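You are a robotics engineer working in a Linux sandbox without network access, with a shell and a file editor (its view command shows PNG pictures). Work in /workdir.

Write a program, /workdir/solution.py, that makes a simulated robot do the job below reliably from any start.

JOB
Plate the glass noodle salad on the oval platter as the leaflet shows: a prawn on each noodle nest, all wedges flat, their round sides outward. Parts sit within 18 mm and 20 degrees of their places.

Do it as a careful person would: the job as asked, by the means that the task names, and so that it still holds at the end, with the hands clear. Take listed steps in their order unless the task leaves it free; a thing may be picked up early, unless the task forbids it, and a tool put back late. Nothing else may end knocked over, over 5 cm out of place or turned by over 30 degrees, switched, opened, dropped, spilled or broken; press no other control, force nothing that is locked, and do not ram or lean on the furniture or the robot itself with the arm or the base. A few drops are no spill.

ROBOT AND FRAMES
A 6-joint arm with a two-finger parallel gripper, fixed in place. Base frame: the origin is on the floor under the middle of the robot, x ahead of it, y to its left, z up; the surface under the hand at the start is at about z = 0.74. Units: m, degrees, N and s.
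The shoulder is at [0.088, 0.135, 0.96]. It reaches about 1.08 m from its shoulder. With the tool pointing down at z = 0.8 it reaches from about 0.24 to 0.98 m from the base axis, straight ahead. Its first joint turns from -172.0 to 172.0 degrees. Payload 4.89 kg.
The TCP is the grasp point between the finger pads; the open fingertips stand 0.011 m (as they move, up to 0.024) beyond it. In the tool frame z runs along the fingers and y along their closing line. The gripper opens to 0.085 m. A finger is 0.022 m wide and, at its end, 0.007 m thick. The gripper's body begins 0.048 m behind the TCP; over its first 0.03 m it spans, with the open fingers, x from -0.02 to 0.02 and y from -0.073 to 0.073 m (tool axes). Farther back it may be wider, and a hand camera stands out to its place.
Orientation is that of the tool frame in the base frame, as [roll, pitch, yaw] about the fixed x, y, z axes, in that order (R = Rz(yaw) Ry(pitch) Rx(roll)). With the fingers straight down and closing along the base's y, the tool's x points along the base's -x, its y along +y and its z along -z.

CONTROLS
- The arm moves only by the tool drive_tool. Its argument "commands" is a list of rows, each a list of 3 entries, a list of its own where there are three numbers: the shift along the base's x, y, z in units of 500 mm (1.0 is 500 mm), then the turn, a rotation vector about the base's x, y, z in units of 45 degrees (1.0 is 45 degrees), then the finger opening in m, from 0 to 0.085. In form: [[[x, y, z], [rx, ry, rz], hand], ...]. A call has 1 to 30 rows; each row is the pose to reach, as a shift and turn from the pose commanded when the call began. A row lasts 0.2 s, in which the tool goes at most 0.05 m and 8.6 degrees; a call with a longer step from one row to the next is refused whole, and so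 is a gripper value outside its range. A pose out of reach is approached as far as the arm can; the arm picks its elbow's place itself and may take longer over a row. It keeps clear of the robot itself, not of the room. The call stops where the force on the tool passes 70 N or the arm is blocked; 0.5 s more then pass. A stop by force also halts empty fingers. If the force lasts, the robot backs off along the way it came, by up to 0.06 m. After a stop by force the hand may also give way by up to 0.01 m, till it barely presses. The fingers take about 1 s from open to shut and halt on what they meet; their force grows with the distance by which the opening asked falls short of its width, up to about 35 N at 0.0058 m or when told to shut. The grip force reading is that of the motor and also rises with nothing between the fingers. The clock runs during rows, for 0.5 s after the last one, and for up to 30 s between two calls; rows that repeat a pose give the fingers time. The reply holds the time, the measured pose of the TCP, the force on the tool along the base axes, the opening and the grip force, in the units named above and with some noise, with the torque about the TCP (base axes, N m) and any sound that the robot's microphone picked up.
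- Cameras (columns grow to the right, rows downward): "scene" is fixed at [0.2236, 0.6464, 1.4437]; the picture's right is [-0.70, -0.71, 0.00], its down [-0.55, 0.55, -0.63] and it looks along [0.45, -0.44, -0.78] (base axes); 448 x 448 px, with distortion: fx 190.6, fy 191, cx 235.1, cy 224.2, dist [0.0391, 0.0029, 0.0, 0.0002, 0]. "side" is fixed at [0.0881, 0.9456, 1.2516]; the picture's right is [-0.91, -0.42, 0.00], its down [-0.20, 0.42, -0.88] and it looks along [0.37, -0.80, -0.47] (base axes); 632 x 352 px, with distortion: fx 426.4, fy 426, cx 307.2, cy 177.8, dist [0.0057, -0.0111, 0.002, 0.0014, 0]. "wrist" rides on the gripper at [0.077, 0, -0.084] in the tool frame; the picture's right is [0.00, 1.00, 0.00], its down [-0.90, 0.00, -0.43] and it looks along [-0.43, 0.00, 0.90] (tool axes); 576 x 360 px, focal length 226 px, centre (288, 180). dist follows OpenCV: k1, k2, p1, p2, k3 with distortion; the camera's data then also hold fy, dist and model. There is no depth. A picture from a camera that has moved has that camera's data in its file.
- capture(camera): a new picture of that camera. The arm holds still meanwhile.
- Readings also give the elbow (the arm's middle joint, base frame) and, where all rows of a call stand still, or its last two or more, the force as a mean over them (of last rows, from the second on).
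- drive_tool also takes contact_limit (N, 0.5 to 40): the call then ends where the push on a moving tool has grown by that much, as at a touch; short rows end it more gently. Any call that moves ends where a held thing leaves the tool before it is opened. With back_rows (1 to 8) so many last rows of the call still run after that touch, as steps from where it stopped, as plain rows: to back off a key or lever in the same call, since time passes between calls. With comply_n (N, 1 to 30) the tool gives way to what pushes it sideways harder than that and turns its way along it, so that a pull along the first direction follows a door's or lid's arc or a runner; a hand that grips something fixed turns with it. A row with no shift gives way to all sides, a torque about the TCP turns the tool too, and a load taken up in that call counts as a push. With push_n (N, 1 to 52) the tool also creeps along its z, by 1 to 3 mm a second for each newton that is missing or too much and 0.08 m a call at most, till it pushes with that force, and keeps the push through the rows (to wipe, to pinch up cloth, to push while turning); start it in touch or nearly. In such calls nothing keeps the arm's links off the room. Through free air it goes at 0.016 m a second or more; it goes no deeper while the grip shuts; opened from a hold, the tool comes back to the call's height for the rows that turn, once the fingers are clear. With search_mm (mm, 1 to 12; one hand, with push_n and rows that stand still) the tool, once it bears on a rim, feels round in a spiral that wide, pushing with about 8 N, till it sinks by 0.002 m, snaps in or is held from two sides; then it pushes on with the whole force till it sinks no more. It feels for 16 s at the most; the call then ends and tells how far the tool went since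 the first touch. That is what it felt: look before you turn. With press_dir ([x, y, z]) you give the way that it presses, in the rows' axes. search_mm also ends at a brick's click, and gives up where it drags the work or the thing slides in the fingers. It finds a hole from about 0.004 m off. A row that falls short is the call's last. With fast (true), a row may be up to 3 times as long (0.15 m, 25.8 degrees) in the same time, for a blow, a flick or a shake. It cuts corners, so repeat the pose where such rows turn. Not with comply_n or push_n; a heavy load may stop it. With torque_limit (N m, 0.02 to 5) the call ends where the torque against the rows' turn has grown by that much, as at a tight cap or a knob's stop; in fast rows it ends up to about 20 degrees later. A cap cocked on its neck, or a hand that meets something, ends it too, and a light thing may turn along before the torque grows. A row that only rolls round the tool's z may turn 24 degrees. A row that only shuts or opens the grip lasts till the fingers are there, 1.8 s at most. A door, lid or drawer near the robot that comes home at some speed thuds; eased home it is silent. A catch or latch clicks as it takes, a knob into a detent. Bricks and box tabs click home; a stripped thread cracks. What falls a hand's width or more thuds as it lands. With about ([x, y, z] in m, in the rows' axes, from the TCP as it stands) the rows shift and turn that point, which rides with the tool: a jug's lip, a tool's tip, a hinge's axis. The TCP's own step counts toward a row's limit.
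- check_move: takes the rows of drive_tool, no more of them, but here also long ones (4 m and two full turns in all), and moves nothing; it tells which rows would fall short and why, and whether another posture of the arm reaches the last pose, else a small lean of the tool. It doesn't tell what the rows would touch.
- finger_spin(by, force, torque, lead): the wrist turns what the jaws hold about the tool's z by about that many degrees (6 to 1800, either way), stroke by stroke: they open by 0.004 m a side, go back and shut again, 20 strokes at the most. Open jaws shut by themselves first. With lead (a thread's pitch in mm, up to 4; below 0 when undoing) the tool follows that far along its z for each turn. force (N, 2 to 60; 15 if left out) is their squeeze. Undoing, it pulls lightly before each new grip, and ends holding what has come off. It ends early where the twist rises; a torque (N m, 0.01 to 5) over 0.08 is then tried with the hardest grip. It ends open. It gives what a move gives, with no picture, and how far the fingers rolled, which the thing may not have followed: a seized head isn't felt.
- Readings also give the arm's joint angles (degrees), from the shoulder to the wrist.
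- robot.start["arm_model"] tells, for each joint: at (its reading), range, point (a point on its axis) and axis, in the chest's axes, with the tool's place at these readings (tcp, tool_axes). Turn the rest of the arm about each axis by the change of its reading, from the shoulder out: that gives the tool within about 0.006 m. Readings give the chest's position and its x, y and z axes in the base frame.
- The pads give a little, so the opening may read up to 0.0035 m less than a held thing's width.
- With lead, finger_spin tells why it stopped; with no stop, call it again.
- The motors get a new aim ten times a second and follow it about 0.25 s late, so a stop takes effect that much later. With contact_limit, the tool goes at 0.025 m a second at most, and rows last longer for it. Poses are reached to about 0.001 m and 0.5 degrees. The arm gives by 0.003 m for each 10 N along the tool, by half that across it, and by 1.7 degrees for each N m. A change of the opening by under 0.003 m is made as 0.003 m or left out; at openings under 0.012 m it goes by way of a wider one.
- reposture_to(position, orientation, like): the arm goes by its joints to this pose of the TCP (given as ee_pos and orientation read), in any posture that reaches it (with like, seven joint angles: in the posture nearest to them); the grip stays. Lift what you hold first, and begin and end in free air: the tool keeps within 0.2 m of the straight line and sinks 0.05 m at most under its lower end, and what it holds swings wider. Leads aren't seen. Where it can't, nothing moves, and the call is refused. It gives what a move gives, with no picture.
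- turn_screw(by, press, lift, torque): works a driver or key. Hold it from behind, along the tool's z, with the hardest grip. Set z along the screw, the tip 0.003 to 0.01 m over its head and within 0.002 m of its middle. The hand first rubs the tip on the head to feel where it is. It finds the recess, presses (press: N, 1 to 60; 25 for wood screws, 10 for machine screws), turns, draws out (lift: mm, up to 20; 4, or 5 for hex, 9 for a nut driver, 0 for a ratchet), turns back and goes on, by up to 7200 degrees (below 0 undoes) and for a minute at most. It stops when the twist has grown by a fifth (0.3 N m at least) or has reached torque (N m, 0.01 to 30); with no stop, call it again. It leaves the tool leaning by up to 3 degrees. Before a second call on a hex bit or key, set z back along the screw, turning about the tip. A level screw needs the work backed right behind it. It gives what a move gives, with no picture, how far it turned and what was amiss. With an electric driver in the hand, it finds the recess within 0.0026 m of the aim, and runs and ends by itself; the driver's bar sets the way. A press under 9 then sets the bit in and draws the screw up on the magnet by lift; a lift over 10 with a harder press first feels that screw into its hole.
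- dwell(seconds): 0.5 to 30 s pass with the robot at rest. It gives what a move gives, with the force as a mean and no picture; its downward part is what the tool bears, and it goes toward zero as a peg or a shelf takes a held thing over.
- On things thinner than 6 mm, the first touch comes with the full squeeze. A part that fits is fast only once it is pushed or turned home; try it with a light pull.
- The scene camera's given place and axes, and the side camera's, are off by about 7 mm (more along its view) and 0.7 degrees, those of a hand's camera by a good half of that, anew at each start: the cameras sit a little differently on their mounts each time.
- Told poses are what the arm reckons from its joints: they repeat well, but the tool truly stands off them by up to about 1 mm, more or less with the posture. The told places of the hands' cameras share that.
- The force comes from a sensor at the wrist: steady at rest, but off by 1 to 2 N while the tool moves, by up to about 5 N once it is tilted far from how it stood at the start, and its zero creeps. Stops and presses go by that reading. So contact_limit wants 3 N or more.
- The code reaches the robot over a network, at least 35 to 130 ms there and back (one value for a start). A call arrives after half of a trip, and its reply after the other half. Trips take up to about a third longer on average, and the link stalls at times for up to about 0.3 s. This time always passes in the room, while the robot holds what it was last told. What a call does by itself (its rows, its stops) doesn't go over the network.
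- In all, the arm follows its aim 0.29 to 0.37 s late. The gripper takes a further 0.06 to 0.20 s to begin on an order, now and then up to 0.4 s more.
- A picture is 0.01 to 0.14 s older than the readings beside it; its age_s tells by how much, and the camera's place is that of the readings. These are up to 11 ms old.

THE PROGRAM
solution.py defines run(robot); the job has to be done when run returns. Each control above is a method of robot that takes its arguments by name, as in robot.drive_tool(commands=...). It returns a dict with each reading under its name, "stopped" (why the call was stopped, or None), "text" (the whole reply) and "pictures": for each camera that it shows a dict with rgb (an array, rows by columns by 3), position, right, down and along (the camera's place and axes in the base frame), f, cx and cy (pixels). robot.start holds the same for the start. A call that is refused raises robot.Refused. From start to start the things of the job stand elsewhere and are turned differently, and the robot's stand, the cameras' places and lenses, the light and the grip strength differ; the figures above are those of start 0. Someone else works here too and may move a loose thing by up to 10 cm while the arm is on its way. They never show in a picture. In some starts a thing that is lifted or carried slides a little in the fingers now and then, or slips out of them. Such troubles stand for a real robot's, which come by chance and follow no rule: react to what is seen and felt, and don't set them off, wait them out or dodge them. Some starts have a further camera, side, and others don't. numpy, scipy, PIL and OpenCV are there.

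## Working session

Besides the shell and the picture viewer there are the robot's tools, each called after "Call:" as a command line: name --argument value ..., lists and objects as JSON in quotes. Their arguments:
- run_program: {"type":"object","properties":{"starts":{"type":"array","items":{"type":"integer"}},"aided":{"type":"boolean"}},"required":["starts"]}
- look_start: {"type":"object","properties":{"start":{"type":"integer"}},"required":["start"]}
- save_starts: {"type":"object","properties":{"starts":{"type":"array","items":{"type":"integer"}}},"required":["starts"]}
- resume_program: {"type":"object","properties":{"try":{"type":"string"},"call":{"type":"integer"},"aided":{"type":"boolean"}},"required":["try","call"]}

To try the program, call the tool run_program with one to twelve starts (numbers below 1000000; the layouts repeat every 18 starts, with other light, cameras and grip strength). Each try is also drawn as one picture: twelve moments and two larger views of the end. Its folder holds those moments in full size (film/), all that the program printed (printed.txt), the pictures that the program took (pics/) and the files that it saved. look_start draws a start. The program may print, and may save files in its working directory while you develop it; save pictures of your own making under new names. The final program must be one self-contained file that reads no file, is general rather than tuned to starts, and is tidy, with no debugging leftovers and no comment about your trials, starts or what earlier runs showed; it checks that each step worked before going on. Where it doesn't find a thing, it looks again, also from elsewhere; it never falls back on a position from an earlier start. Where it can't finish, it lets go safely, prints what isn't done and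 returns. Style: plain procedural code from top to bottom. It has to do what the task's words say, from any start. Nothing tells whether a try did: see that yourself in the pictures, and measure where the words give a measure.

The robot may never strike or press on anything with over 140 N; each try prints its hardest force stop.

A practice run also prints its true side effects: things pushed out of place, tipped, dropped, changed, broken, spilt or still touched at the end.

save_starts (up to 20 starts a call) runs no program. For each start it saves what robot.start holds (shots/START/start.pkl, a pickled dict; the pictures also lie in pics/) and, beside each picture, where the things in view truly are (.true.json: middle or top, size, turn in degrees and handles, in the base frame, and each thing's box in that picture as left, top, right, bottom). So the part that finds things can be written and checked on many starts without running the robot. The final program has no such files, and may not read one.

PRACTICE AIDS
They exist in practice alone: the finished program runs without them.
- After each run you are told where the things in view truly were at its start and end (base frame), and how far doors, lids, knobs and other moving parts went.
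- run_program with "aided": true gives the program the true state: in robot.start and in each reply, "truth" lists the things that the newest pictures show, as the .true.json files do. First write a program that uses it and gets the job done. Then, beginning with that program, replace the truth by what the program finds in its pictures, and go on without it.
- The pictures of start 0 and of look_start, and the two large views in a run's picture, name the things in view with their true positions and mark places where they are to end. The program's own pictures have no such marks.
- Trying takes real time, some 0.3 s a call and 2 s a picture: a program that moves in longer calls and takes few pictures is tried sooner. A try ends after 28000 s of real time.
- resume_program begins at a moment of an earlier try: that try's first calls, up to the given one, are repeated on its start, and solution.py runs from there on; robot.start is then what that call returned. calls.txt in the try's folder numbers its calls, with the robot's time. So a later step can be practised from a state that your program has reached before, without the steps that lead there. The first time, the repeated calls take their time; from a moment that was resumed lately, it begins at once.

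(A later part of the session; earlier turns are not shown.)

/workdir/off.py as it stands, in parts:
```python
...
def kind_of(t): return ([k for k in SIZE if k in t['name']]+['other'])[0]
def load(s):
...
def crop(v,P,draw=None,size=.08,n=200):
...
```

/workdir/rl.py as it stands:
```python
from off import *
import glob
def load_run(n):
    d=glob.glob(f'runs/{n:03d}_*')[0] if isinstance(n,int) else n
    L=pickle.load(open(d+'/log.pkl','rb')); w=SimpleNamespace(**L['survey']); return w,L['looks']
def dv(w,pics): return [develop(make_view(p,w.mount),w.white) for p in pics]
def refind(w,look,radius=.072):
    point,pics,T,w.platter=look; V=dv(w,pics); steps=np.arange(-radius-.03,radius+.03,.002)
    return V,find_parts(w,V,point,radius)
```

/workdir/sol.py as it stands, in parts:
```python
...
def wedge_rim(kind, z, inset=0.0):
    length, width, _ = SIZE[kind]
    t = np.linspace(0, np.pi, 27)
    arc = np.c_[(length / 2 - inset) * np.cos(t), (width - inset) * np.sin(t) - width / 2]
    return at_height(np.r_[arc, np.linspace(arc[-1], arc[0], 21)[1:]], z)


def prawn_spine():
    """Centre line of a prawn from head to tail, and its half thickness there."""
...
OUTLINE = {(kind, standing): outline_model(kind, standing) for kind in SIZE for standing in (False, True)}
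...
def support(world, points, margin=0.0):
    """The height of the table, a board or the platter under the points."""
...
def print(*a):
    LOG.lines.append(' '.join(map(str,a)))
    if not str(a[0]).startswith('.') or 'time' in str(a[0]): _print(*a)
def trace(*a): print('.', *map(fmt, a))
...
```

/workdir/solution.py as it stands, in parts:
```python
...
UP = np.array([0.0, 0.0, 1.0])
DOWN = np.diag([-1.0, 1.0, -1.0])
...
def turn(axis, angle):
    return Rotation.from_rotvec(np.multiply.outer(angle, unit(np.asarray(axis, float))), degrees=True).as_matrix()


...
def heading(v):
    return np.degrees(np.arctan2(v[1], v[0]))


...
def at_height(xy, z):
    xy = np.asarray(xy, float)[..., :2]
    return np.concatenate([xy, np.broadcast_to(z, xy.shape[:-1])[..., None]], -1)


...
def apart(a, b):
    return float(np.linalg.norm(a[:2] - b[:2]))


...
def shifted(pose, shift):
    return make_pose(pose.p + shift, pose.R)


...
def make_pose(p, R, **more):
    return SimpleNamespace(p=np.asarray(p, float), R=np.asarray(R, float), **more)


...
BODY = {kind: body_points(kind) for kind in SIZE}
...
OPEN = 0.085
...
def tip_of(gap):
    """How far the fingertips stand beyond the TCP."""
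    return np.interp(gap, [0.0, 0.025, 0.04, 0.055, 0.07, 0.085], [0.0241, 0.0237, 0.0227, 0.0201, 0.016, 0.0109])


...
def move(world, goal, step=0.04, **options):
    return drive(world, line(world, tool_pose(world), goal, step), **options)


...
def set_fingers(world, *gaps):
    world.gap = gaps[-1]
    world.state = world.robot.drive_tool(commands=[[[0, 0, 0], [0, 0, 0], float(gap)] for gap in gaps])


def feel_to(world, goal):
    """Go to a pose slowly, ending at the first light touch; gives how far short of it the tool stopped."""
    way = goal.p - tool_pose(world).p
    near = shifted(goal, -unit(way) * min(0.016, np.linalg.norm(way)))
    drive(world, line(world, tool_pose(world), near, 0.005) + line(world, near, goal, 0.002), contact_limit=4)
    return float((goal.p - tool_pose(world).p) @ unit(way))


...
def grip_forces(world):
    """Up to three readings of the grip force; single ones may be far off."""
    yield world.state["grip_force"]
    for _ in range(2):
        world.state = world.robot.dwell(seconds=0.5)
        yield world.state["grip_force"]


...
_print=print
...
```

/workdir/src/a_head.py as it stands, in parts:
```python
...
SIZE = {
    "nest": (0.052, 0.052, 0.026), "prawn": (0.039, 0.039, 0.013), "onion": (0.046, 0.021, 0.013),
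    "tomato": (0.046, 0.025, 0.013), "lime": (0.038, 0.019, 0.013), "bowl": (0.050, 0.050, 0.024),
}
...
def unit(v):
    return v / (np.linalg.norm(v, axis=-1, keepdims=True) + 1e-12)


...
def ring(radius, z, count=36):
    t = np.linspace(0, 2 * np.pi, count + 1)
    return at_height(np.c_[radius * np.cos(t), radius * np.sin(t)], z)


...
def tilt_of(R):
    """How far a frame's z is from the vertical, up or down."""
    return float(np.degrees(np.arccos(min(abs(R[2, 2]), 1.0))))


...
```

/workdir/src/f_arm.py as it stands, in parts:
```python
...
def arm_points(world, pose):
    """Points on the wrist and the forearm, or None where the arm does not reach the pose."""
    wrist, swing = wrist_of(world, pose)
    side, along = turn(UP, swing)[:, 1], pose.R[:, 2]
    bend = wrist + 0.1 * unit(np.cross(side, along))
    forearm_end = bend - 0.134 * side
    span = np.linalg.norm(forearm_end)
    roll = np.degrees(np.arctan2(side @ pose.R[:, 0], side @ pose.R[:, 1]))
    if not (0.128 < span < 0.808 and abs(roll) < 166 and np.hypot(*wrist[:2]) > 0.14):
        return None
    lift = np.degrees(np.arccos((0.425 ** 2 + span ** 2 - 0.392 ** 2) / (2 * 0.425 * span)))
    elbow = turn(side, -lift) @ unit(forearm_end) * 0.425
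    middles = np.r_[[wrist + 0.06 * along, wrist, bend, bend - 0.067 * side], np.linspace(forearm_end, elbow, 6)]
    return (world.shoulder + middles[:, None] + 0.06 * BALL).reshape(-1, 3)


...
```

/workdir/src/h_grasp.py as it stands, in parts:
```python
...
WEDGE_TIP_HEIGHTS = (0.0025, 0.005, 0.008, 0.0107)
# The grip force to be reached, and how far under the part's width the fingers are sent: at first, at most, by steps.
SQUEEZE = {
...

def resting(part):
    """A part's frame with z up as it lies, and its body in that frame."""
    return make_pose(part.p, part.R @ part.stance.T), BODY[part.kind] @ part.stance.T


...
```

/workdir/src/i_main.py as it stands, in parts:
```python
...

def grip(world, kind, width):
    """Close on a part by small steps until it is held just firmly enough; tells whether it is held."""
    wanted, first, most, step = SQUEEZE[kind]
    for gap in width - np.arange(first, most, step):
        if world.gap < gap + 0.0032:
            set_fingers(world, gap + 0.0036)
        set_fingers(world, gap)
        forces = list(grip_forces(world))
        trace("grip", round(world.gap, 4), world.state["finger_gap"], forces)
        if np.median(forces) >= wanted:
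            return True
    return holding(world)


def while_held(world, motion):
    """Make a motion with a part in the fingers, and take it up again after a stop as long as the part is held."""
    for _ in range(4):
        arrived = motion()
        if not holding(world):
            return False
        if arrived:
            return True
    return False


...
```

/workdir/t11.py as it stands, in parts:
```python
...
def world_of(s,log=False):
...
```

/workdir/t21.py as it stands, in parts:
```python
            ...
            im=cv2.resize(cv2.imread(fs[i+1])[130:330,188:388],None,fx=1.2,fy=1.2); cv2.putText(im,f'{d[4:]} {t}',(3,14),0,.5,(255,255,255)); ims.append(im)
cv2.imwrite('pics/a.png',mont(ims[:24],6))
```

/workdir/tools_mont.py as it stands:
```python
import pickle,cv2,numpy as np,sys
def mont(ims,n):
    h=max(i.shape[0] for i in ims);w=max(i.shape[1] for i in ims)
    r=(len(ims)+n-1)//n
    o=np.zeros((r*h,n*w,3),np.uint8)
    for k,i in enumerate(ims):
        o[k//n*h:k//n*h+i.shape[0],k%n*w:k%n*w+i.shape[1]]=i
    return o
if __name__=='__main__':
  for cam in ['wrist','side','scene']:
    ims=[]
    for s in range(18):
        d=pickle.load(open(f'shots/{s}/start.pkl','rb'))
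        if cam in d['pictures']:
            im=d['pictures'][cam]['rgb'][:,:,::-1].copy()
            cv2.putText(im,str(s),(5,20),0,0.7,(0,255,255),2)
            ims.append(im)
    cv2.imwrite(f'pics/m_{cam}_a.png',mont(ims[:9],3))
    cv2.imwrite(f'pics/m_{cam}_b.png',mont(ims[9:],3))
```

```bash
cd /workdir
mkdir -p exp; cat > exp/grip.py <<'E'
def run(robot):
    world = SimpleNamespace(robot=robot, state=robot.start, gap=OPEN, shoulder=np.array([0.06, 0, .96]))
    T = robot.start['truth'][1:]
    for kind, n in (('prawn', 2), ('lime', 1), ('tomato', 1), ('onion', 1), ('nest', 1)):
        C = [t for t in T if kind in t['name'] and not t['tilt'] and 0.4 < np.hypot(*t['centre'][:2]) < .8]
        C.sort(key=lambda t: -min(apart(np.array(t['centre']), np.array(u['centre'])) for u in T if u is not t))
        for j, t in enumerate(C[:n]):
            yaw = t['yaw'] + 45 * j; az = heading(t['centre']); yaw = az + (yaw - az + 90) % 180 - 90
            w = np.ptp((BODY[kind] @ turn(UP, 45 * j))[:, 1])
            pose = make_pose(at_height(t['centre'], t['foot_top_z'][0] + (0.005 if kind == 'nest' else 0.0025) + tip_of(w)), turn(UP, yaw) @ DOWN)
            set_fingers(world, w + 0.013)
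            move(world, shifted(pose, 0.06 * UP)); feel_to(world, pose)
            def close(d):
                set_fingers(world, w - d + 0.0036); set_fingers(world, w - d)
                return list(grip_forces(world))
            out = []
            for d in np.arange(-0.0004, 0.004, 0.0004):
                f = close(d); out.append(f'{d*1e3:.1f}:' + '/'.join(f'{x:g}' for x in f))
                if np.median(f) >= 0.6: break
            move(world, shifted(pose, 0.03 * UP), 0.012); up = list(grip_forces(world))
            z = [u['centre'][2] - t['centre'][2] for u in robot.capture(camera='wrist')['truth'] if u['name'] == t['name'] and apart(np.array(u['centre']), pose.p) < .02]
            feel_to(world, pose)
            _print(kind, f'w{w*1e3:.1f}', *out, 'up', up, np.round(z, 3))
            for e in (0, 0.0004, 0.0008, 0.0012):
                F = [close(d + e) for _ in range(6)]
                _print(f'   +{e*1e3:.1f}', *[f'{np.median(f):g}' + (f'({f[0]:.0f})' if f[0] > 5 else '') for f in F])
            set_fingers(world, w + 0.013); move(world, shifted(pose, 0.06 * UP))
E
cat src/[a-i]*.py > solution.py; echo "_print=print
def trace(*a): pass" >> solution.py; cat exp/grip.py >> solution.py
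```

```text
(no output)
```

Call:
run_program --starts '[0,8]' --aided true

```text
start 0: the program ran to its end; ended at 1035 s after 768 calls; force stops 0; side effects: prawn broken; tomato wedge broken; picture: runs/010_start0/film.png
truly, at the start (base frame, m): oval platter middle [0.522, 0.136, 0.751], turned -90.0 degrees; glass noodle nest middle [0.342, 0.039, 0.753], turned 121.0 degrees; prawn middle [0.631, -0.082, 0.757], turned 17.0 degrees; glass noodle nest middle [0.459, -0.113, 0.763], turned 34.0 degrees; prawn middle [0.534, -0.198, 0.757], turned -6.0 degrees; glass noodle nest middle [0.687, -0.319, 0.753], turned -42.0 degrees; prawn middle [0.323, -0.123, 0.752], turned 87.0 degrees; tomato wedge middle [0.338, 0.253, 0.746], turned -136.0 degrees; onion wedge middle [0.381, 0.513, 0.756], turned -24.0 degrees; tomato wedge middle [0.472, 0.383, 0.756], turned 117.0 degrees; onion wedge middle [0.452, 0.47, 0.756], turned -90.0 degrees; tomato wedge middle [0.528, 0.38, 0.756], turned -73.0 degrees; onion wedge middle [0.531, 0.445, 0.756], turned -34.0 degrees; tomato wedge middle [0.341, 0.16, 0.746], turned 120.0 degrees; onion wedge middle [0.317, 0.492, 0.746], turned 104.0 degrees; lime wedge middle [0.528, -0.282, 0.756], turned -103.0 degrees
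truly, at the end (base frame, m): oval platter middle [0.522, 0.136, 0.751], turned -90.0 degrees; glass noodle nest middle [0.342, 0.039, 0.753], turned 121.0 degrees; prawn middle [0.631, -0.082, 0.757], turned 17.0 degrees; glass noodle nest middle [0.459, -0.113, 0.763], turned 34.0 degrees; prawn middle [0.534, -0.198, 0.757], turned -6.0 degrees; glass noodle nest middle [0.687, -0.318, 0.753], turned -42.0 degrees; prawn middle [0.322, -0.123, 0.752], turned 86.0 degrees; tomato wedge middle [0.338, 0.253, 0.746], turned -136.0 degrees; onion wedge middle [0.381, 0.513, 0.756], turned -24.0 degrees; tomato wedge middle [0.472, 0.383, 0.756], turned 117.0 degrees; onion wedge middle [0.452, 0.471, 0.756], turned -90.0 degrees; tomato wedge middle [0.528, 0.38, 0.756], turned -73.0 degrees; onion wedge middle [0.531, 0.445, 0.756], turned -34.0 degrees; tomato wedge middle [0.341, 0.16, 0.746], turned 120.0 degrees; onion wedge middle [0.317, 0.492, 0.746], turned 104.0 degrees; lime wedge middle [0.528, -0.282, 0.756], turned -103.0 degrees
prawn w39.8 -0.4:0/0/0 0.0:0.1/0.1/0 0.4:0/0.1/0 0.8:0/0.1/0.1 1.2:1/0.7/0.9 up [0.5, 0.4, 0.7] [0.03]
   +0.0 0.5 0.3 0.3 0.1 0.1 0
   +0.4 0.8 0.9 0.4 0.4 0.8 1.1
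   +0.8 0.7 1.9 1 0.7 1.5 0.9
   +1.2 2.2 0 0.1 0.1 0 0.1
prawn w40.8 -0.4:0/0.1/0 0.0:0.1/0.1/0.1 0.4:0/0/0 0.8:0/0/0 1.2:0.1/0.1/0.1 1.6:0.1/0.1/0.1 2.0:0/0.1/0.1 2.4:0/0/0.1 2.8:0/0/0.1 3.2:0.2/0.1/0.1 3.6:0/0.1/0 up [0.0, 0.1, 0.1] [0.]
   +0.0 0.2 0 0 0 0.1 0.1
   +0.4 1.2 1 0.9 1.2 1.2 0.8
   +0.8 1.2 0.1 0 0.1 0.1 0.1
   +1.2 0.1 0.1 0 0.1 0.1 0
lime w19.0 -0.4:0.2/0.1/0.1 0.0:0.1/0.1/0 0.4:0.8/1.5/1.1 up [0.9, 1.2, 1.1] [0.03]
   +0.0 0.4 0.1 0.1 0 0.1 0.1
   +0.4 0 0.1 0 0.1 0.1 0
   +0.8 1.9 1.2 1.9 0.8 2.5 0.9
   +1.2 2.6 3.1 3 0 0.1 0
tomato w25.0 -0.4:0/0/0 0.0:0.1/0/0.1 0.4:1.1/0.5/0.7 up [0.6, 0.5, 0.7] [0.031]
   +0.0 0.3 0 0 0.1 0.1 0
   +0.4 0.1 0 0.1 0 0.1 0.1
   +0.8 1.1 1.3 0.8 1.4 1.1 1.1
   +1.2 1.2 0.1 0.1 0.1 0.1 0
onion w21.0 -0.4:0/0/0 0.0:0/0/0 0.4:0/0/0.1 0.8:1.7/1.9/2.1 up [1.5, 1.7, 1.4] [0.031]
   +0.0 1.1 0.2 0.2 0.1 0 0
   +0.4 1.8 1.1 2.1 0.6 2.3 0.8
   +0.8 0.2(25) 0.1 0.1 0 0 0.1
   +1.2 1.8 0.9 0 2.3 0.6 0.5
nest w52.0 -0.4:0/0.1/0.1 0.0:0.3/0.2/0.2 0.4:0/0.2/0.1 0.8:0.1/0/0.1 1.2:0.1/0.5/1 1.6:0.2/0/0.1 2.0:1.7/0.4/1.2 up [0.9, 0.8, 0.9] [0.029]
   +0.0 1.1 0.8 0.3 0.3 1.2 0.9
   +0.4 0.7 1.2 1 1.3 1.2 0.8
   +0.8 1.5 4.3 4.6 4.2 0 0
   +1.2 0 0 0.1 0.1 0 0.1

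start 8: the program ran to its end; ended at 1043 s after 776 calls; force stops 0; side effects: tomato wedge broken; picture: runs/010_start8/film.png
truly, at the start (base frame, m): oval platter middle [0.545, 0.116, 0.751], turned -91.0 degrees; glass noodle nest middle [0.32, 0.156, 0.753], turned 58.0 degrees; prawn middle [0.465, -0.339, 0.747], turned 77.0 degrees; glass noodle nest middle [0.49, -0.13, 0.763], turned -107.0 degrees; prawn middle [0.485, -0.21, 0.757], turned -90.0 degrees; glass noodle nest middle [0.361, -0.134, 0.763], turned 100.0 degrees; prawn middle [0.674, -0.219, 0.747], turned 6.0 degrees; tomato wedge middle [0.655, 0.497, 0.754], turned 7.0 degrees; onion wedge middle [0.389, 0.504, 0.756], turned -143.0 degrees; tomato wedge middle [0.452, 0.38, 0.756], turned -107.0 degrees; onion wedge middle [0.452, 0.47, 0.756], turned -90.0 degrees; tomato wedge middle [0.528, 0.38, 0.756], turned -73.0 degrees; onion wedge middle [0.501, 0.47, 0.756], turned -137.0 degrees; tomato wedge middle [0.496, 0.593, 0.746], turned 168.0 degrees; onion wedge middle [0.723, 0.481, 0.746], turned -120.0 degrees; lime wedge middle [0.484, -0.29, 0.756], turned -7.0 degrees
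truly, at the end (base frame, m): oval platter middle [0.545, 0.116, 0.751], turned -91.0 degrees; glass noodle nest middle [0.32, 0.156, 0.753], turned 58.0 degrees; prawn middle [0.465, -0.339, 0.747], turned 77.0 degrees; glass noodle nest middle [0.49, -0.13, 0.763], turned -107.0 degrees; prawn middle [0.484, -0.21, 0.757], turned -90.0 degrees; glass noodle nest middle [0.361, -0.134, 0.763], turned 100.0 degrees; prawn middle [0.674, -0.22, 0.747], turned 5.0 degrees; tomato wedge middle [0.656, 0.497, 0.753], turned 6.0 degrees; onion wedge middle [0.389, 0.504, 0.756], turned -143.0 degrees; tomato wedge middle [0.452, 0.38, 0.756], turned -107.0 degrees; onion wedge middle [0.452, 0.47, 0.756], turned -90.0 degrees; tomato wedge middle [0.528, 0.38, 0.756], turned -73.0 degrees; onion wedge middle [0.501, 0.47, 0.756], turned -137.0 degrees; tomato wedge middle [0.496, 0.594, 0.746], turned 168.0 degrees; onion wedge middle [0.723, 0.481, 0.746], turned -120.0 degrees; lime wedge middle [0.484, -0.29, 0.756], turned -7.0 degrees
prawn w39.8 -0.4:0.1/0.1/0.1 0.0:0/0.1/0.1 0.4:0/0.1/0 0.8:0.1/0.1/0 1.2:1.1/0.7/0.6 up [0.8, 0.6, 0.8] [0.03]
   +0.0 0.5 0.4 0 0 0.1 0.1
   +0.4 0.9 0.2 0.4 0.7 0.5 0.5
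   +0.8 0.9 0.7 1.4 0.9 1.7 0.5
   +1.2 1.6 1.3 0.9 1.3 0.9 0.7
prawn w40.8 -0.4:0.1/0/0.1 0.0:0/0/0.1 0.4:0/0/0 0.8:0/0.1/0.2 1.2:0/0.1/0 1.6:0/0/0.1 2.0:0/0.1/0.1 2.4:0.1/0/0.2 2.8:0/0/0 3.2:0.1/0/0 3.6:1.2/1.5/1.3 up [0.9, 1.0, 1.2] [0.029]
   +0.0 0.1 0.1 0.1 0.1 0 0.1
   +0.4 1.2 0.4 1.1 0.9 0.1 1
   +0.8 1.7 1 0.1 0.1 0.1 0.1
   +1.2 1.1 0.1 0 0.1 0.1 0
lime w19.0 -0.4:0/0.1/0.2 0.0:0/0.1/0.1 0.4:0.6/0.6/0.2 up [0.0, 0.1, 0.3] [0.03]
   +0.0 0.1 0.1 0.1 0 0 0.1
   +0.4 1.4 0.4 0.4 0 1.9 0.4
   +0.8 2.1 2.2 1.1 1.5 0.9 2.1
   +1.2 2.1 3.1 2.5 2.8 2.6 2.6
tomato w25.0 -0.4:0.1/0/0.1 0.0:0/0.1/0.1 0.4:0/0/0 0.8:0.5/0.8/0.7 up [1.8, 1.0, 1.3] [0.029]
   +0.0 0.3 0.1 0.1 0.1 0.1 0
   +0.4 1.2 0.9 1.2 0.8 1.5 0.7
   +0.8 1.4 0 0.1 0.1 0 0.1
   +1.2 0 0 0.1 0 0.2 0
onion w21.0 -0.4:0/0.1/0.1 0.0:0.1/0/0.1 0.4:0.1/0/0 0.8:0.1/0/0 1.2:2.3/1.2/1.7 up [1.1, 1.0, 1.7] [0.03]
   +0.0 2.1 0.8 1.7 1.4 1.8 0.9
   +0.4 1.4 1.1 1.9 2.7 2.7 2.3
   +0.8 2.7 5.3 3.6 3.6(7) 3.4 3.5
   +1.2 6.1(6) 6.1(6) 6.3(6) 5.9(6) 6.7(7) 6.7(7)
nest w52.0 -0.4:0.2/0.1/0.1 0.0:0.1/0.1/0 0.4:0.1/0.1/0 0.8:0/0.1/0 1.2:0.3/0.1/0.4 1.6:0/0/0.1 2.0:1.1/1.5/1.4 up [0.7, 1.2, 1.6] [0.03]
   +0.0 1.1 0.1 1.1 1 0.5 1.3
   +0.4 1.2 1.4 0.9 1.4 1.2 1.7
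   +0.8 2.2 2.6 1.2 2 2.9 1.5
   +1.2 2.4(23) 3 2.7 2.8 3 3.1
```

```bash
cd /workdir && export OMP_NUM_THREADS=1 OPENBLAS_NUM_THREADS=1
python3 - <<'E'
p='src/h_grasp.py'; s=open(p).read()
a=s.index('# The grip force to be reached'); b=s.index('def resting')
s=s[:a]+'''# Soft food is dented when the jaws are sent more than a millimetre under its width, so they close by small steps.
GRIP_STEP = 0.0004
# By kind: the grip force that is enough, and how far under the part's width the jaws are sent at first and at most.
SQUEEZE = {"nest": (0.9, 0.0008, 0.006), "prawn": (0.8, 0.0, 0.006), "bowl": (10.0, 0.0016, 0.005)}
WEDGE_SQUEEZE = (0.8, 0.0004, 0.004)


'''+s[b:]
open(p,'w').write(s)
p='src/i_main.py'; s=open(p).read()
a=s.index('def grip(world'); b=s.index('def while_held')
s=s[:a]+'''def grip(world, kind, width):
    """Close on a part by small steps until it is held just firmly enough; tells whether it is held."""
    enough, first, most = SQUEEZE.get(kind, WEDGE_SQUEEZE)
    force = 0.0
    for gap in width - np.arange(first, most, GRIP_STEP):
        if world.gap < gap + 0.0032:
            set_fingers(world, gap + 0.0036)
        set_fingers(world, gap)
        forces = list(grip_forces(world))
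        before, force = force, np.median(forces)
        trace("grip", round(world.gap, 4), world.state["finger_gap"], forces)
        if force >= enough or min(before, force) >= 0.45 * enough:
            return True
    return force >= 0.35


'''+s[b:]
open(p,'w').write(s)
p='src/f_arm.py'; s=open(p).read()
s=s.replace("0.128 < span","0.157 < span")
open(p,'w').write(s)
E
./build.sh; python3 t17.py runs/009_start6 runs/009_start8 runs/009_start17 runs/009_start0 | sed 's/runs.009_//' | cut -c1-150 | tail -60
```

```text
prawnup start8 10 0.0 [ 0.8  0.3 -0.4  6.1  0.   0.9]
prawnup start8 11 0.001 [-0.7 -0.4 -0.4  9.3  0.   1. ]
prawnup start8 15 0.001 [-1.2  0.5 -0.4  3.8  0.   0.8]
tomato start8 29 0.002 [ -2.5  -1.2  -7.9   3.2 -18.    1. ]
tomato start8 32 0.004 [ -2.7  -1.2  -6.9   1.9 -16.    0.8]
prawnup start8 35 0.058 [-1.5 -0.1 -0.4  8.3  0.   1.1]
prawnup start8 44 0.059 [ 0.3 -0.3 -0.4 25.5  0.   0.8]
prawnup start8 48 0.037 [-0.3 -0.3 -0.4  8.5  0.   1.2]
miss tomato start8 48 0.036
prawnup start8 50 0.046 [-0.9 -0.3 -0.4  7.7  0.   1.1]
prawnup start8 51 0.048 [-0.8 -1.1 -0.4  8.   0.   1. ]
nest start17 2 0.002 [-0.8 -0.1 -5.4 -0.   0.   1.4]
nest start17 4 0.001 [  0.1  -0.4   2.6   0.  -19.    1.7]
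onion start17 56 0.024 [0.1 0.6 1.8 0.  9.4 1.8]
onion start17 58 0.035 [ 0.5  1.5  0.6 -1.1 10.6  1.7]
onion start17 58 0.035 [-0.5  1.7  1.3 -0.4 10.7  1.8]
tomato start17 59 0.024 [1.  0.3 5.  0.7 8.4 1.6]
onion start17 60 0.028 [-0.1  1.3  1.  -0.6 11.8  1.8]
prawnup start17 61 0.067 [  0.6   0.1  -0.4 -10.2   0.    1.2]
onion start17 63 0.024 [-0.2  0.6  2.  -0.1  8.9  1.7]
onion start17 65 0.035 [ 0.2  0.9  2.  -0.7 10.3  1.8]
onion start17 65 0.035 [-0.4  1.5  2.1 -0.5 11.1  1.8]
tomato start17 66 0.024 [ 1.1  0.3  5.   1.4 10.7  1.7]
onion start17 67 0.028 [-0.2  1.2  0.6 -0.3 10.9  1.7]
onion start17 68 0.06 [ 0.   1.3  2.3 -0.4 13.3  1.8]
onion start17 71 0.024 [-0.1  0.6  1.5  0.1  9.   1.6]
onion start17 73 0.035 [ 0.6  1.6  0.9 -1.2 12.4  1.8]
onion start17 73 0.035 [-0.4  1.8  1.4 -0.4 11.7  1.8]
tomato start17 74 0.024 [ 1.3  0.2  4.9  1.6 10.1  1.7]
onion start17 75 0.028 [-0.1  1.3  0.6 -0.7 10.8  1.7]
onion start17 78 0.024 [-0.   0.6  2.  -0.2  9.8  1.6]
onion start17 80 0.035 [ 0.3  0.8  1.8 -0.1  9.5  1.8]
onion start17 80 0.035 [-0.4  1.8  1.7 -0.3 12.7  1.9]
onion start17 82 0.028 [-0.3  1.2  0.3 -0.7 10.8  1.6]
nest start0 2 0.002 [ 0.4 -1.8 -5.1 -0.   0.   1.8]
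prawnup start0 9 0.001 [ 1.6 -0.1 -4.3  1.5 19.5  1.3]
prawnup start0 10 0.002 [ 1.  -0.8  0.5  1.4 14.   1.3]
prawnup start0 11 0.001 [ 1.  -0.8  1.5  0.8 14.4  1.4]
prawn start0 17 0.003 [ 1.  -2.  -3.9  3.6 31.9  1.5]
prawnup start0 18 0.002 [ 0.5 -1.3  0.7  3.8 16.3  1.2]
prawn start0 19 0.002 [ 1.7 -0.5 -0.2 -8.5  0.9  1.4]
prawn start0 26 0.001 [  1.3  -0.3  -1.1 -10.9   0.5   1.3]
prawn start0 28 0.001 [ 1.1 -0.7 -1.4  7.5 -1.3  1.3]
prawnup start0 53 0.036 [ 1.9 -0.5 -2.   7.2 11.8  1.2]
lime start0 55 0.031 [ 1.8 -3.9  0.3  1.2 29.5  1.5]
lime start0 57 0.004 [ 1.6 -3.  -0.3 -0.  20.7  1.5]
lime start0 60 0.003 [ 0.8 -2.4  0.8  0.9  8.9  1.6]
prawnup start0 66 0.036 [ 1.8 -0.6 -2.1  8.7 10.7  1.2]
miss tomato start0 66 0.035
prawnup start0 78 0.036 [ 2.1 -0.5 -2.1  7.6 11.6  1.2]
miss tomato start0 78 0.035
prawnup start0 86 0.036 [ 1.8 -0.6 -1.8  7.6 12.6  1.1]
miss tomato start0 86 0.035
nest 32 med [ 0.4 -0.4 -0.2  0.   0.   1.7] sd [1.3 0.9 1.6 0.  3.3 0.2] sure pct [1.3  1.41 1.67]
prawn 26 med [ 1.2 -0.5 -0.4  0.4  0.   1.4] sd [0.8 0.8 0.8 4.3 6.2 0.2] sure pct [1.   1.31 1.43]
prawnup 44 med [ 0.9 -0.  -0.4  0.4  0.   1.3] sd [0.9 0.7 1.  5.4 6.6 0.2] sure pct [0.79 1.04 1.25]
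nestcov 3 med [-0.4 -3.  -0.4  0.   0.   1. ] sd [5.2 3.5 0.1 0.  0.  0.3] sure pct [0.78 0.81 0.95]
onion 93 med [-0.  -0.2  0.3 -0.1  0.   1.7] sd [0.9 0.8 0.6 0.5 4.5 0.2] sure pct [1.03 1.35 1.66]
tomato 84 med [ 0.4 -0.3  0.3  0.1  0.   1.6] sd [1.1 0.6 1.5 0.8 3.3 0.2] sure pct [0.83 1.28 1.61]
lime 29 med [ 1.2 -0.6  0.3  0.2  0.   1.6] sd [0.7 1.3 0.2 0.6 6.6 0.2] sure pct [1.13 1.19 1.61]
```

```bash
cd /workdir && grep -E -B2 -A1 '^(The|Looking)' runs/009_start8/trace.txt | grep -v '^. grip' | cut -c1-330; grep '^. stock' runs/009_start8/trace.txt | head -1 | sed 's/ err[^|]*//g'
```

```text
. step ('nest', -0.058, 0.0, 0) 1 70.7
. look0 nest[351, 96, 753] y0 t0 s1.84 err[-2, 2, 0],-0,t0
The nest is not where it seemed to be.
. look1 nest[353, 96, 753] y0 t0 s1.67 err[0, 2, 0],-0,t0
--
. look15 prawn[547, 173, 779] y-87 t0 s0.83 err[-1, 1, 0],4,t0 | prawn[547, 115, 779] y-51 t0 s1.40 err[0, -1, 0],-0,t0
. step ('prawn', -0.058, 0.0, 0) 2 405.9
Looking for another prawn.
. look16 prawn[547, 171, 779] y-91 t0 s1.14 err[-1, -1, 0],0,t0 | prawn[547, 116, 779] y-52 t0 s1.23 err[0, 0, 0],-1,t0
--
. step ('tomato', 0.026, -0.06, 180) 1 656.8
. look29 tomato[653, 496, 746] y9 t0 s0.95 err[-2, -1, -8],3,t18
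The tomato is not where it seemed to be.
. look30 tomato[655, 497, 752] y8 t14 s1.57 err[0, 0, -2],2,t18
--
The tomato did not come up.
. look32 tomato[654, 497, 746] y13 t0 s0.83 err[-3, -1, -7],2,t16
--
. look34 tomato[484, 89, 752] y90 t0 s1.72 err[-1, -1, 0],1,t0 | tomato[484, 142, 752] y90 t0 s1.76 err[-1, 0, 0],1,t0 | prawn[542, 57, 779] y-6 t0 s0.94 err[-1, 0, 0],3,t0 | prawn[547, 116, 779] y-44 t0 s1.03 err[0, 0, 0],7,t0
. step ('tomato', 0.078, -0.056, 180) 1 745.0
Looking for another tomato.
. look35 prawn[492, 83, 779] y65 t0 s0.71 | tomato[484, 89, 752] y89 t0 s1.79 err[-1, -1, 0],-0,t0 | prawn[541, 57, 779] y-1 t0 s1.14 err[-2, 0, 0],8,t0
--
. look41 lime[522, -2, 752] y180 t0 s0.98 | lime[565, -3, 752] y179 t0 s1.59 err[0, 0, 0],0,t0 | tomato[487, 38, 752] y89 t0 s1.84 err[-1, -1, 0],0,t0 | nest[547, 52, 759] y0 t0 s0.95 err[4, -6, 0],-0,t0 | prawn[542, 56, 779] y4 t0 s0.80 err[-1, -1, 0],13,t0
. step ('lime', 0.118, -0.022, -90) 2 927.9
Looking for another lime.
. look42 lime[522, -2, 752] y179 t0 s1.69 | lime[565, -3, 752] y-180 t0 s1.70 err[0, 0, 0],1,t0 | tomato[487, 38, 752] y90 t0 s1.85 err[-1, -1, 0],1,t0 | prawn[543, 57, 779] y-9 t0 s1.04 err[0, 0, 0],-0,t0 | onion[599, 38, 752] y-90 t0 s1.89 err[-1, 1, 0],1,t0 | tomato[484, 89, 752] y89 t0 s2.03 err[-1, -1, 0],0,t0
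--
. look44 bowl[549, 238, 758] y0 t0 s0.90 | prawn[548, 172, 779] y-66 t0 s0.79 err[0, 0, 0],25,t0 | onion[601, 194, 752] y-90 t0 s1.84 err[-1, 1, 0],1,t0 | tomato[489, 194, 752] y90 t0 s1.81 err[0, 0, 0],1,t0
. step ('bowl', -0.115, 0.0, 0) 2 980.8
Looking for another bowl.
. look45 bowl[548, 236, 758] y0 t0 s1.40 | prawn[548, 171, 779] y-88 t0 s1.04 err[0, -1, 0],3,t0 | onion[602, 194, 752] y-90 t0 s1.76 err[0, 1, 0],1,t0 | tomato[489, 194, 752] y90 t0 s1.59 err[0, 0, 0],1,t0
. stock nest[490, -131, 763] y0 t0 s1.70| nest[362, -133, 758] y0 t0 s1.62| onion[387, 505, 756] y-143 t0 s1.48| onion[721, 481, 746] y-120 t0 s1.44| tomato[450, 380, 756] y-106 t0 s1.43| onion[450, 470, 756] y-91 t0 s1.41| onion[499, 470, 756] y-137 t0 s1.36| tomato[653, 497, 752] y8 t19 s1.35| tomato[527, 380, 756] y-72 t0 s1.33| lime[484, -290, 756] y-6 t0 s1.32| prawn[485, -210, 757] y-89 t0 s1.29| tomato[494, 593, 746] y168 t0 s1.17| nest[318, 155, 753] y0 t0 s1.13| lime[595, -381, 746] y-99 t0 s1.11 | bowl[367, -326, 752] y0 t0 s1.09 | prawn[465, -338, 748] y85 t13 s0.93| prawn[674, -219, 747] y6 t0 s0.93
```

```bash
cd /workdir && export OMP_NUM_THREADS=1 OPENBLAS_NUM_THREADS=1; grep -n -E '^. (look|plan lime|step \(.lime)' runs/009_start17/trace.txt | awk '/lime., 0.118, -0.022, -90. 1/{p=1} p' | cut -c1-140 | head -14; cat > t23.py <<'E'
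# crops of looks: python t23.py dir i,j,k [size]
from rl import *
w,L=load_run('runs/'+sys.argv[1]); ims=[]; size=float(sys.argv[3]) if len(sys.argv)>3 else .1
for i in map(int,sys.argv[2].split(',')):
    V,F=refind(w,L[i]); P=L[i][0]; f=min(F,key=lambda f:apart(f.p,P)) if F else None
    for v in V:
        im=crop(v,P,f and (OUTLINE[f.kind,tilt_of(f.R)>45],f),size,220); cv2.putText(im,f'{i} '+(f'{f.kind} t{tilt_of(f.R):.0f} s{f.sure:.2f}' if f else ''),(3,14),0,.45,(255,255,255)); ims.append(im)
cv2.imwrite('pics/a.png',mont(ims,6))
E
python3 t23.py 009_start17 35,36,37,38,39,40,41,42,43
```

```text
147:. step ('lime', 0.118, -0.022, -90) 1 750.8
148:. look32 lime[739, 193, 747] y43 t89 s1.01
149:. plan lime cost 6.7 width 0.0130 entry 0.0260 snug False lean 9 rel [-0.0086, -0.0, 0.0272] goal [0.6838, 0.2436, 0.7684] STAGE
154:. look33 lime[692, 244, 751] y-136 t89 s1.69
155:. step ('lime', 0.118, -0.022, -90) 2 793.1
156:. look34 lime[691, 244, 752] y46 t88 s1.76
157:. plan lime cost 4.8 width 0.0130 entry 0.0260 snug False lean 22 rel [-0.0076, -0.0, 0.0254] goal [0.6838, 0.2436, 0.7684] STAGE
161:. look35 lime[688, 240, 759] y-132 t90 s0.96
162:. step ('lime', 0.118, -0.022, -90) 3 826.9
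164:. look36 lime[453, 564, 752] y-55 t0 s1.63 err[1, 0, 0],-0,t0 | tomato[462, 478, 752] y-146 t0 s1.14 err[-1, 0, 0],-1,t0 | prawn[416, 51
166:. look37 lime[688, 242, 754] y-132 t88 s1.80
167:. plan lime cost 3.6 width 0.0130 entry 0.0260 snug False lean 17 rel [0.0004, -0.0, 0.0254] goal [0.6838, 0.2436, 0.7684] STAGE
171:. look38 lime[687, 240, 755] y-141 t86 s1.62
172:. step ('lime', 0.118, -0.022, -90) 4 915.0
```

View /workdir/pics/a.png

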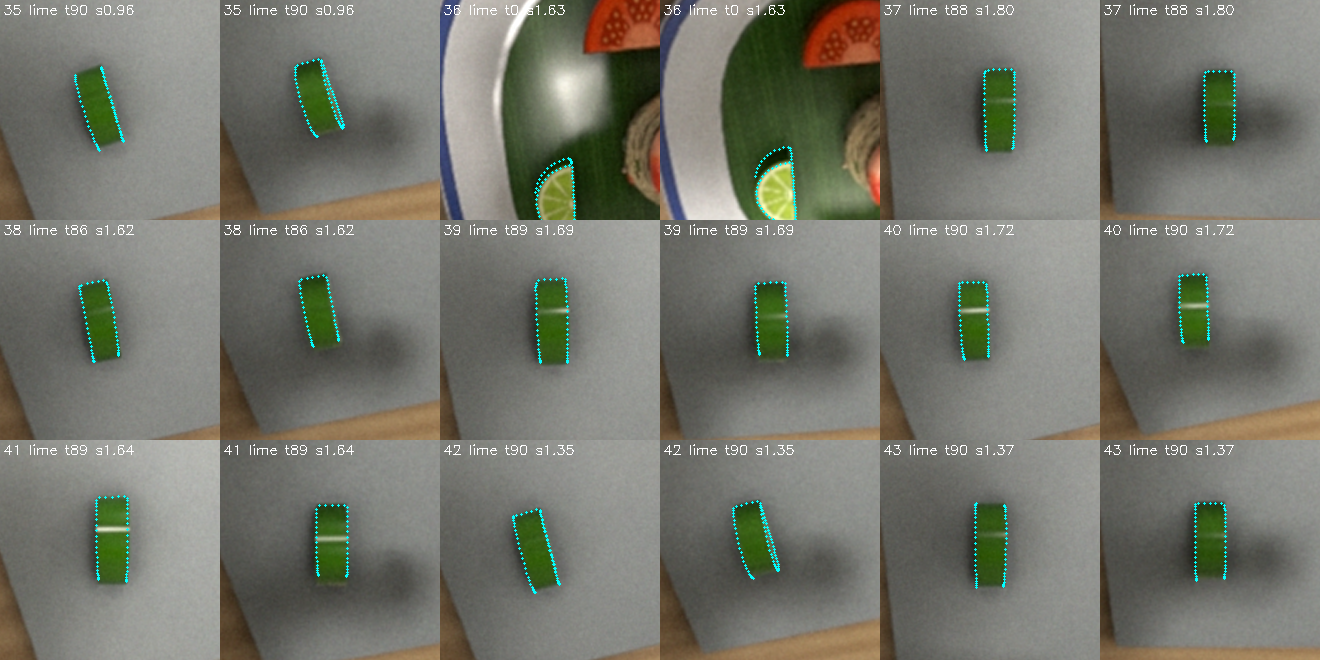

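```bash
cd /workdir && export OMP_NUM_THREADS=1 OPENBLAS_NUM_THREADS=1
cat > t24.py <<'E'
from t11 import *
from scipy.optimize import linprog
W=[]
for s in range(18):
    D,w,C=world_of(s); w.views=None; W.append((w,D['truth'][1:]))
pickle.dump(W,open('data/worlds.pkl','wb'))
E
python3 t24.py; cat > t25.py <<'E'
from off import *
from scipy.optimize import linprog
W=pickle.load(open('data/worlds.pkl','rb'))
def st(w,k,t,sole):
    pts=sole@turn(UP,t['yaw']).T; P=np.array(t['centre']); h=support(w,P+pts)
    a,b,c=linprog([1,0,0],A_ub=-np.c_[np.ones(len(pts)),pts[:,:2]],b_ub=-h,bounds=(None,None)).x
    n=unit(np.array([-b,-c,1])); return np.degrees(np.arccos(n[2])),(a+SIZE[k][2]/2/n[2]-P[2])*1e3
for s,(w,T) in enumerate(W):
    for t in T:
        k=kind_of(t)
        S={'nest':[ring(r,0) for r in(.019,.022,.025)],'prawn':[prawn_spine()[0]*f for f in (1,1.15,1.3)]}.get(k) or [wedge_rim(k,0)]
        r=[st(w,k,t,np.r_[x,x*.5]) for x in S]
        if t['tilt'] or max(x[0] for x in r)>2: print(s,k,'true',t['tilt'],np.round(r).astype(int).tolist())
E
python3 t25.py | sort -k2,2 -s | paste - - | cut -c1-150
```

```text
2 nest true 0 [[24, -1], [20, -1], [18, -1]]	4 nest true 17 [[17, -1], [15, 0], [14, -1]]
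11 nest true 14 [[0, -5], [0, -5], [12, 0]]	14 nest true 15 [[0, -6], [13, 0], [12, 0]]
14 nest true 16 [[16, 0], [14, 0], [13, 0]]	15 nest true 16 [[15, -1], [14, 0], [12, 0]]
15 nest true 16 [[15, -1], [13, -1], [11, -1]]	16 nest true 18 [[15, -1], [14, -1], [15, 0]]
17 nest true 19 [[15, -1], [13, -1], [15, 0]]	6 onion true 14 [[16, -1]]
10 onion true 18 [[17, 0]]	17 onion true 21 [[18, -1]]
0 prawn true 0 [[34, 0], [31, 0], [28, -1]]	0 prawn true 21 [[19, 0], [17, 0], [16, 0]]
2 prawn true 22 [[19, 0], [17, 0], [15, 0]]	6 prawn true 26 [[21, 0], [19, 0], [18, 0]]
15 prawn true 20 [[0, -5], [19, -1], [17, -1]]	16 prawn true 18 [[0, -4], [0, -4], [14, 0]]
6 tomato true 18 [[16, 0]]	7 tomato true 24 [[0, -4]]
8 tomato true 18 [[14, -1]]	12 tomato true 24 [[20, 0]]
17 tomato true 15 [[15, 0]]	
```

```bash
cd /workdir && ls && wc -l src/*.py && cat build.sh
```

```text
build.sh
data
dev.py
exp
lib0.py
o1.txt
o2.txt
off.py
pics
rl.py
runs
shots
sol.py
solution.py
src
src_v008
start0
t1.py
t10.py
t11.py
t12.py
t13.py
t14.py
t15.py
t16.py
t17.py
t18.py
t19.py
t2.py
t20.py
t21.py
t22.py
t23.py
t24.py
t25.py
t3.py
t4.py
t5.py
t6.py
t7.py
t8.py
t9.py
tools_mont.py
  119 src/a_head.py
   80 src/b_shapes.py
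  138 src/c_views.py
  212 src/d_room.py
  173 src/e_parts.py
  163 src/f_arm.py
  170 src/g_survey.py
  159 src/h_grasp.py
  245 src/i_main.py
   40 src/z_trace.py
 1499 total
#!/bin/sh
cd /workdir; cat src/*.py > sol.py; cp sol.py solution.py
```

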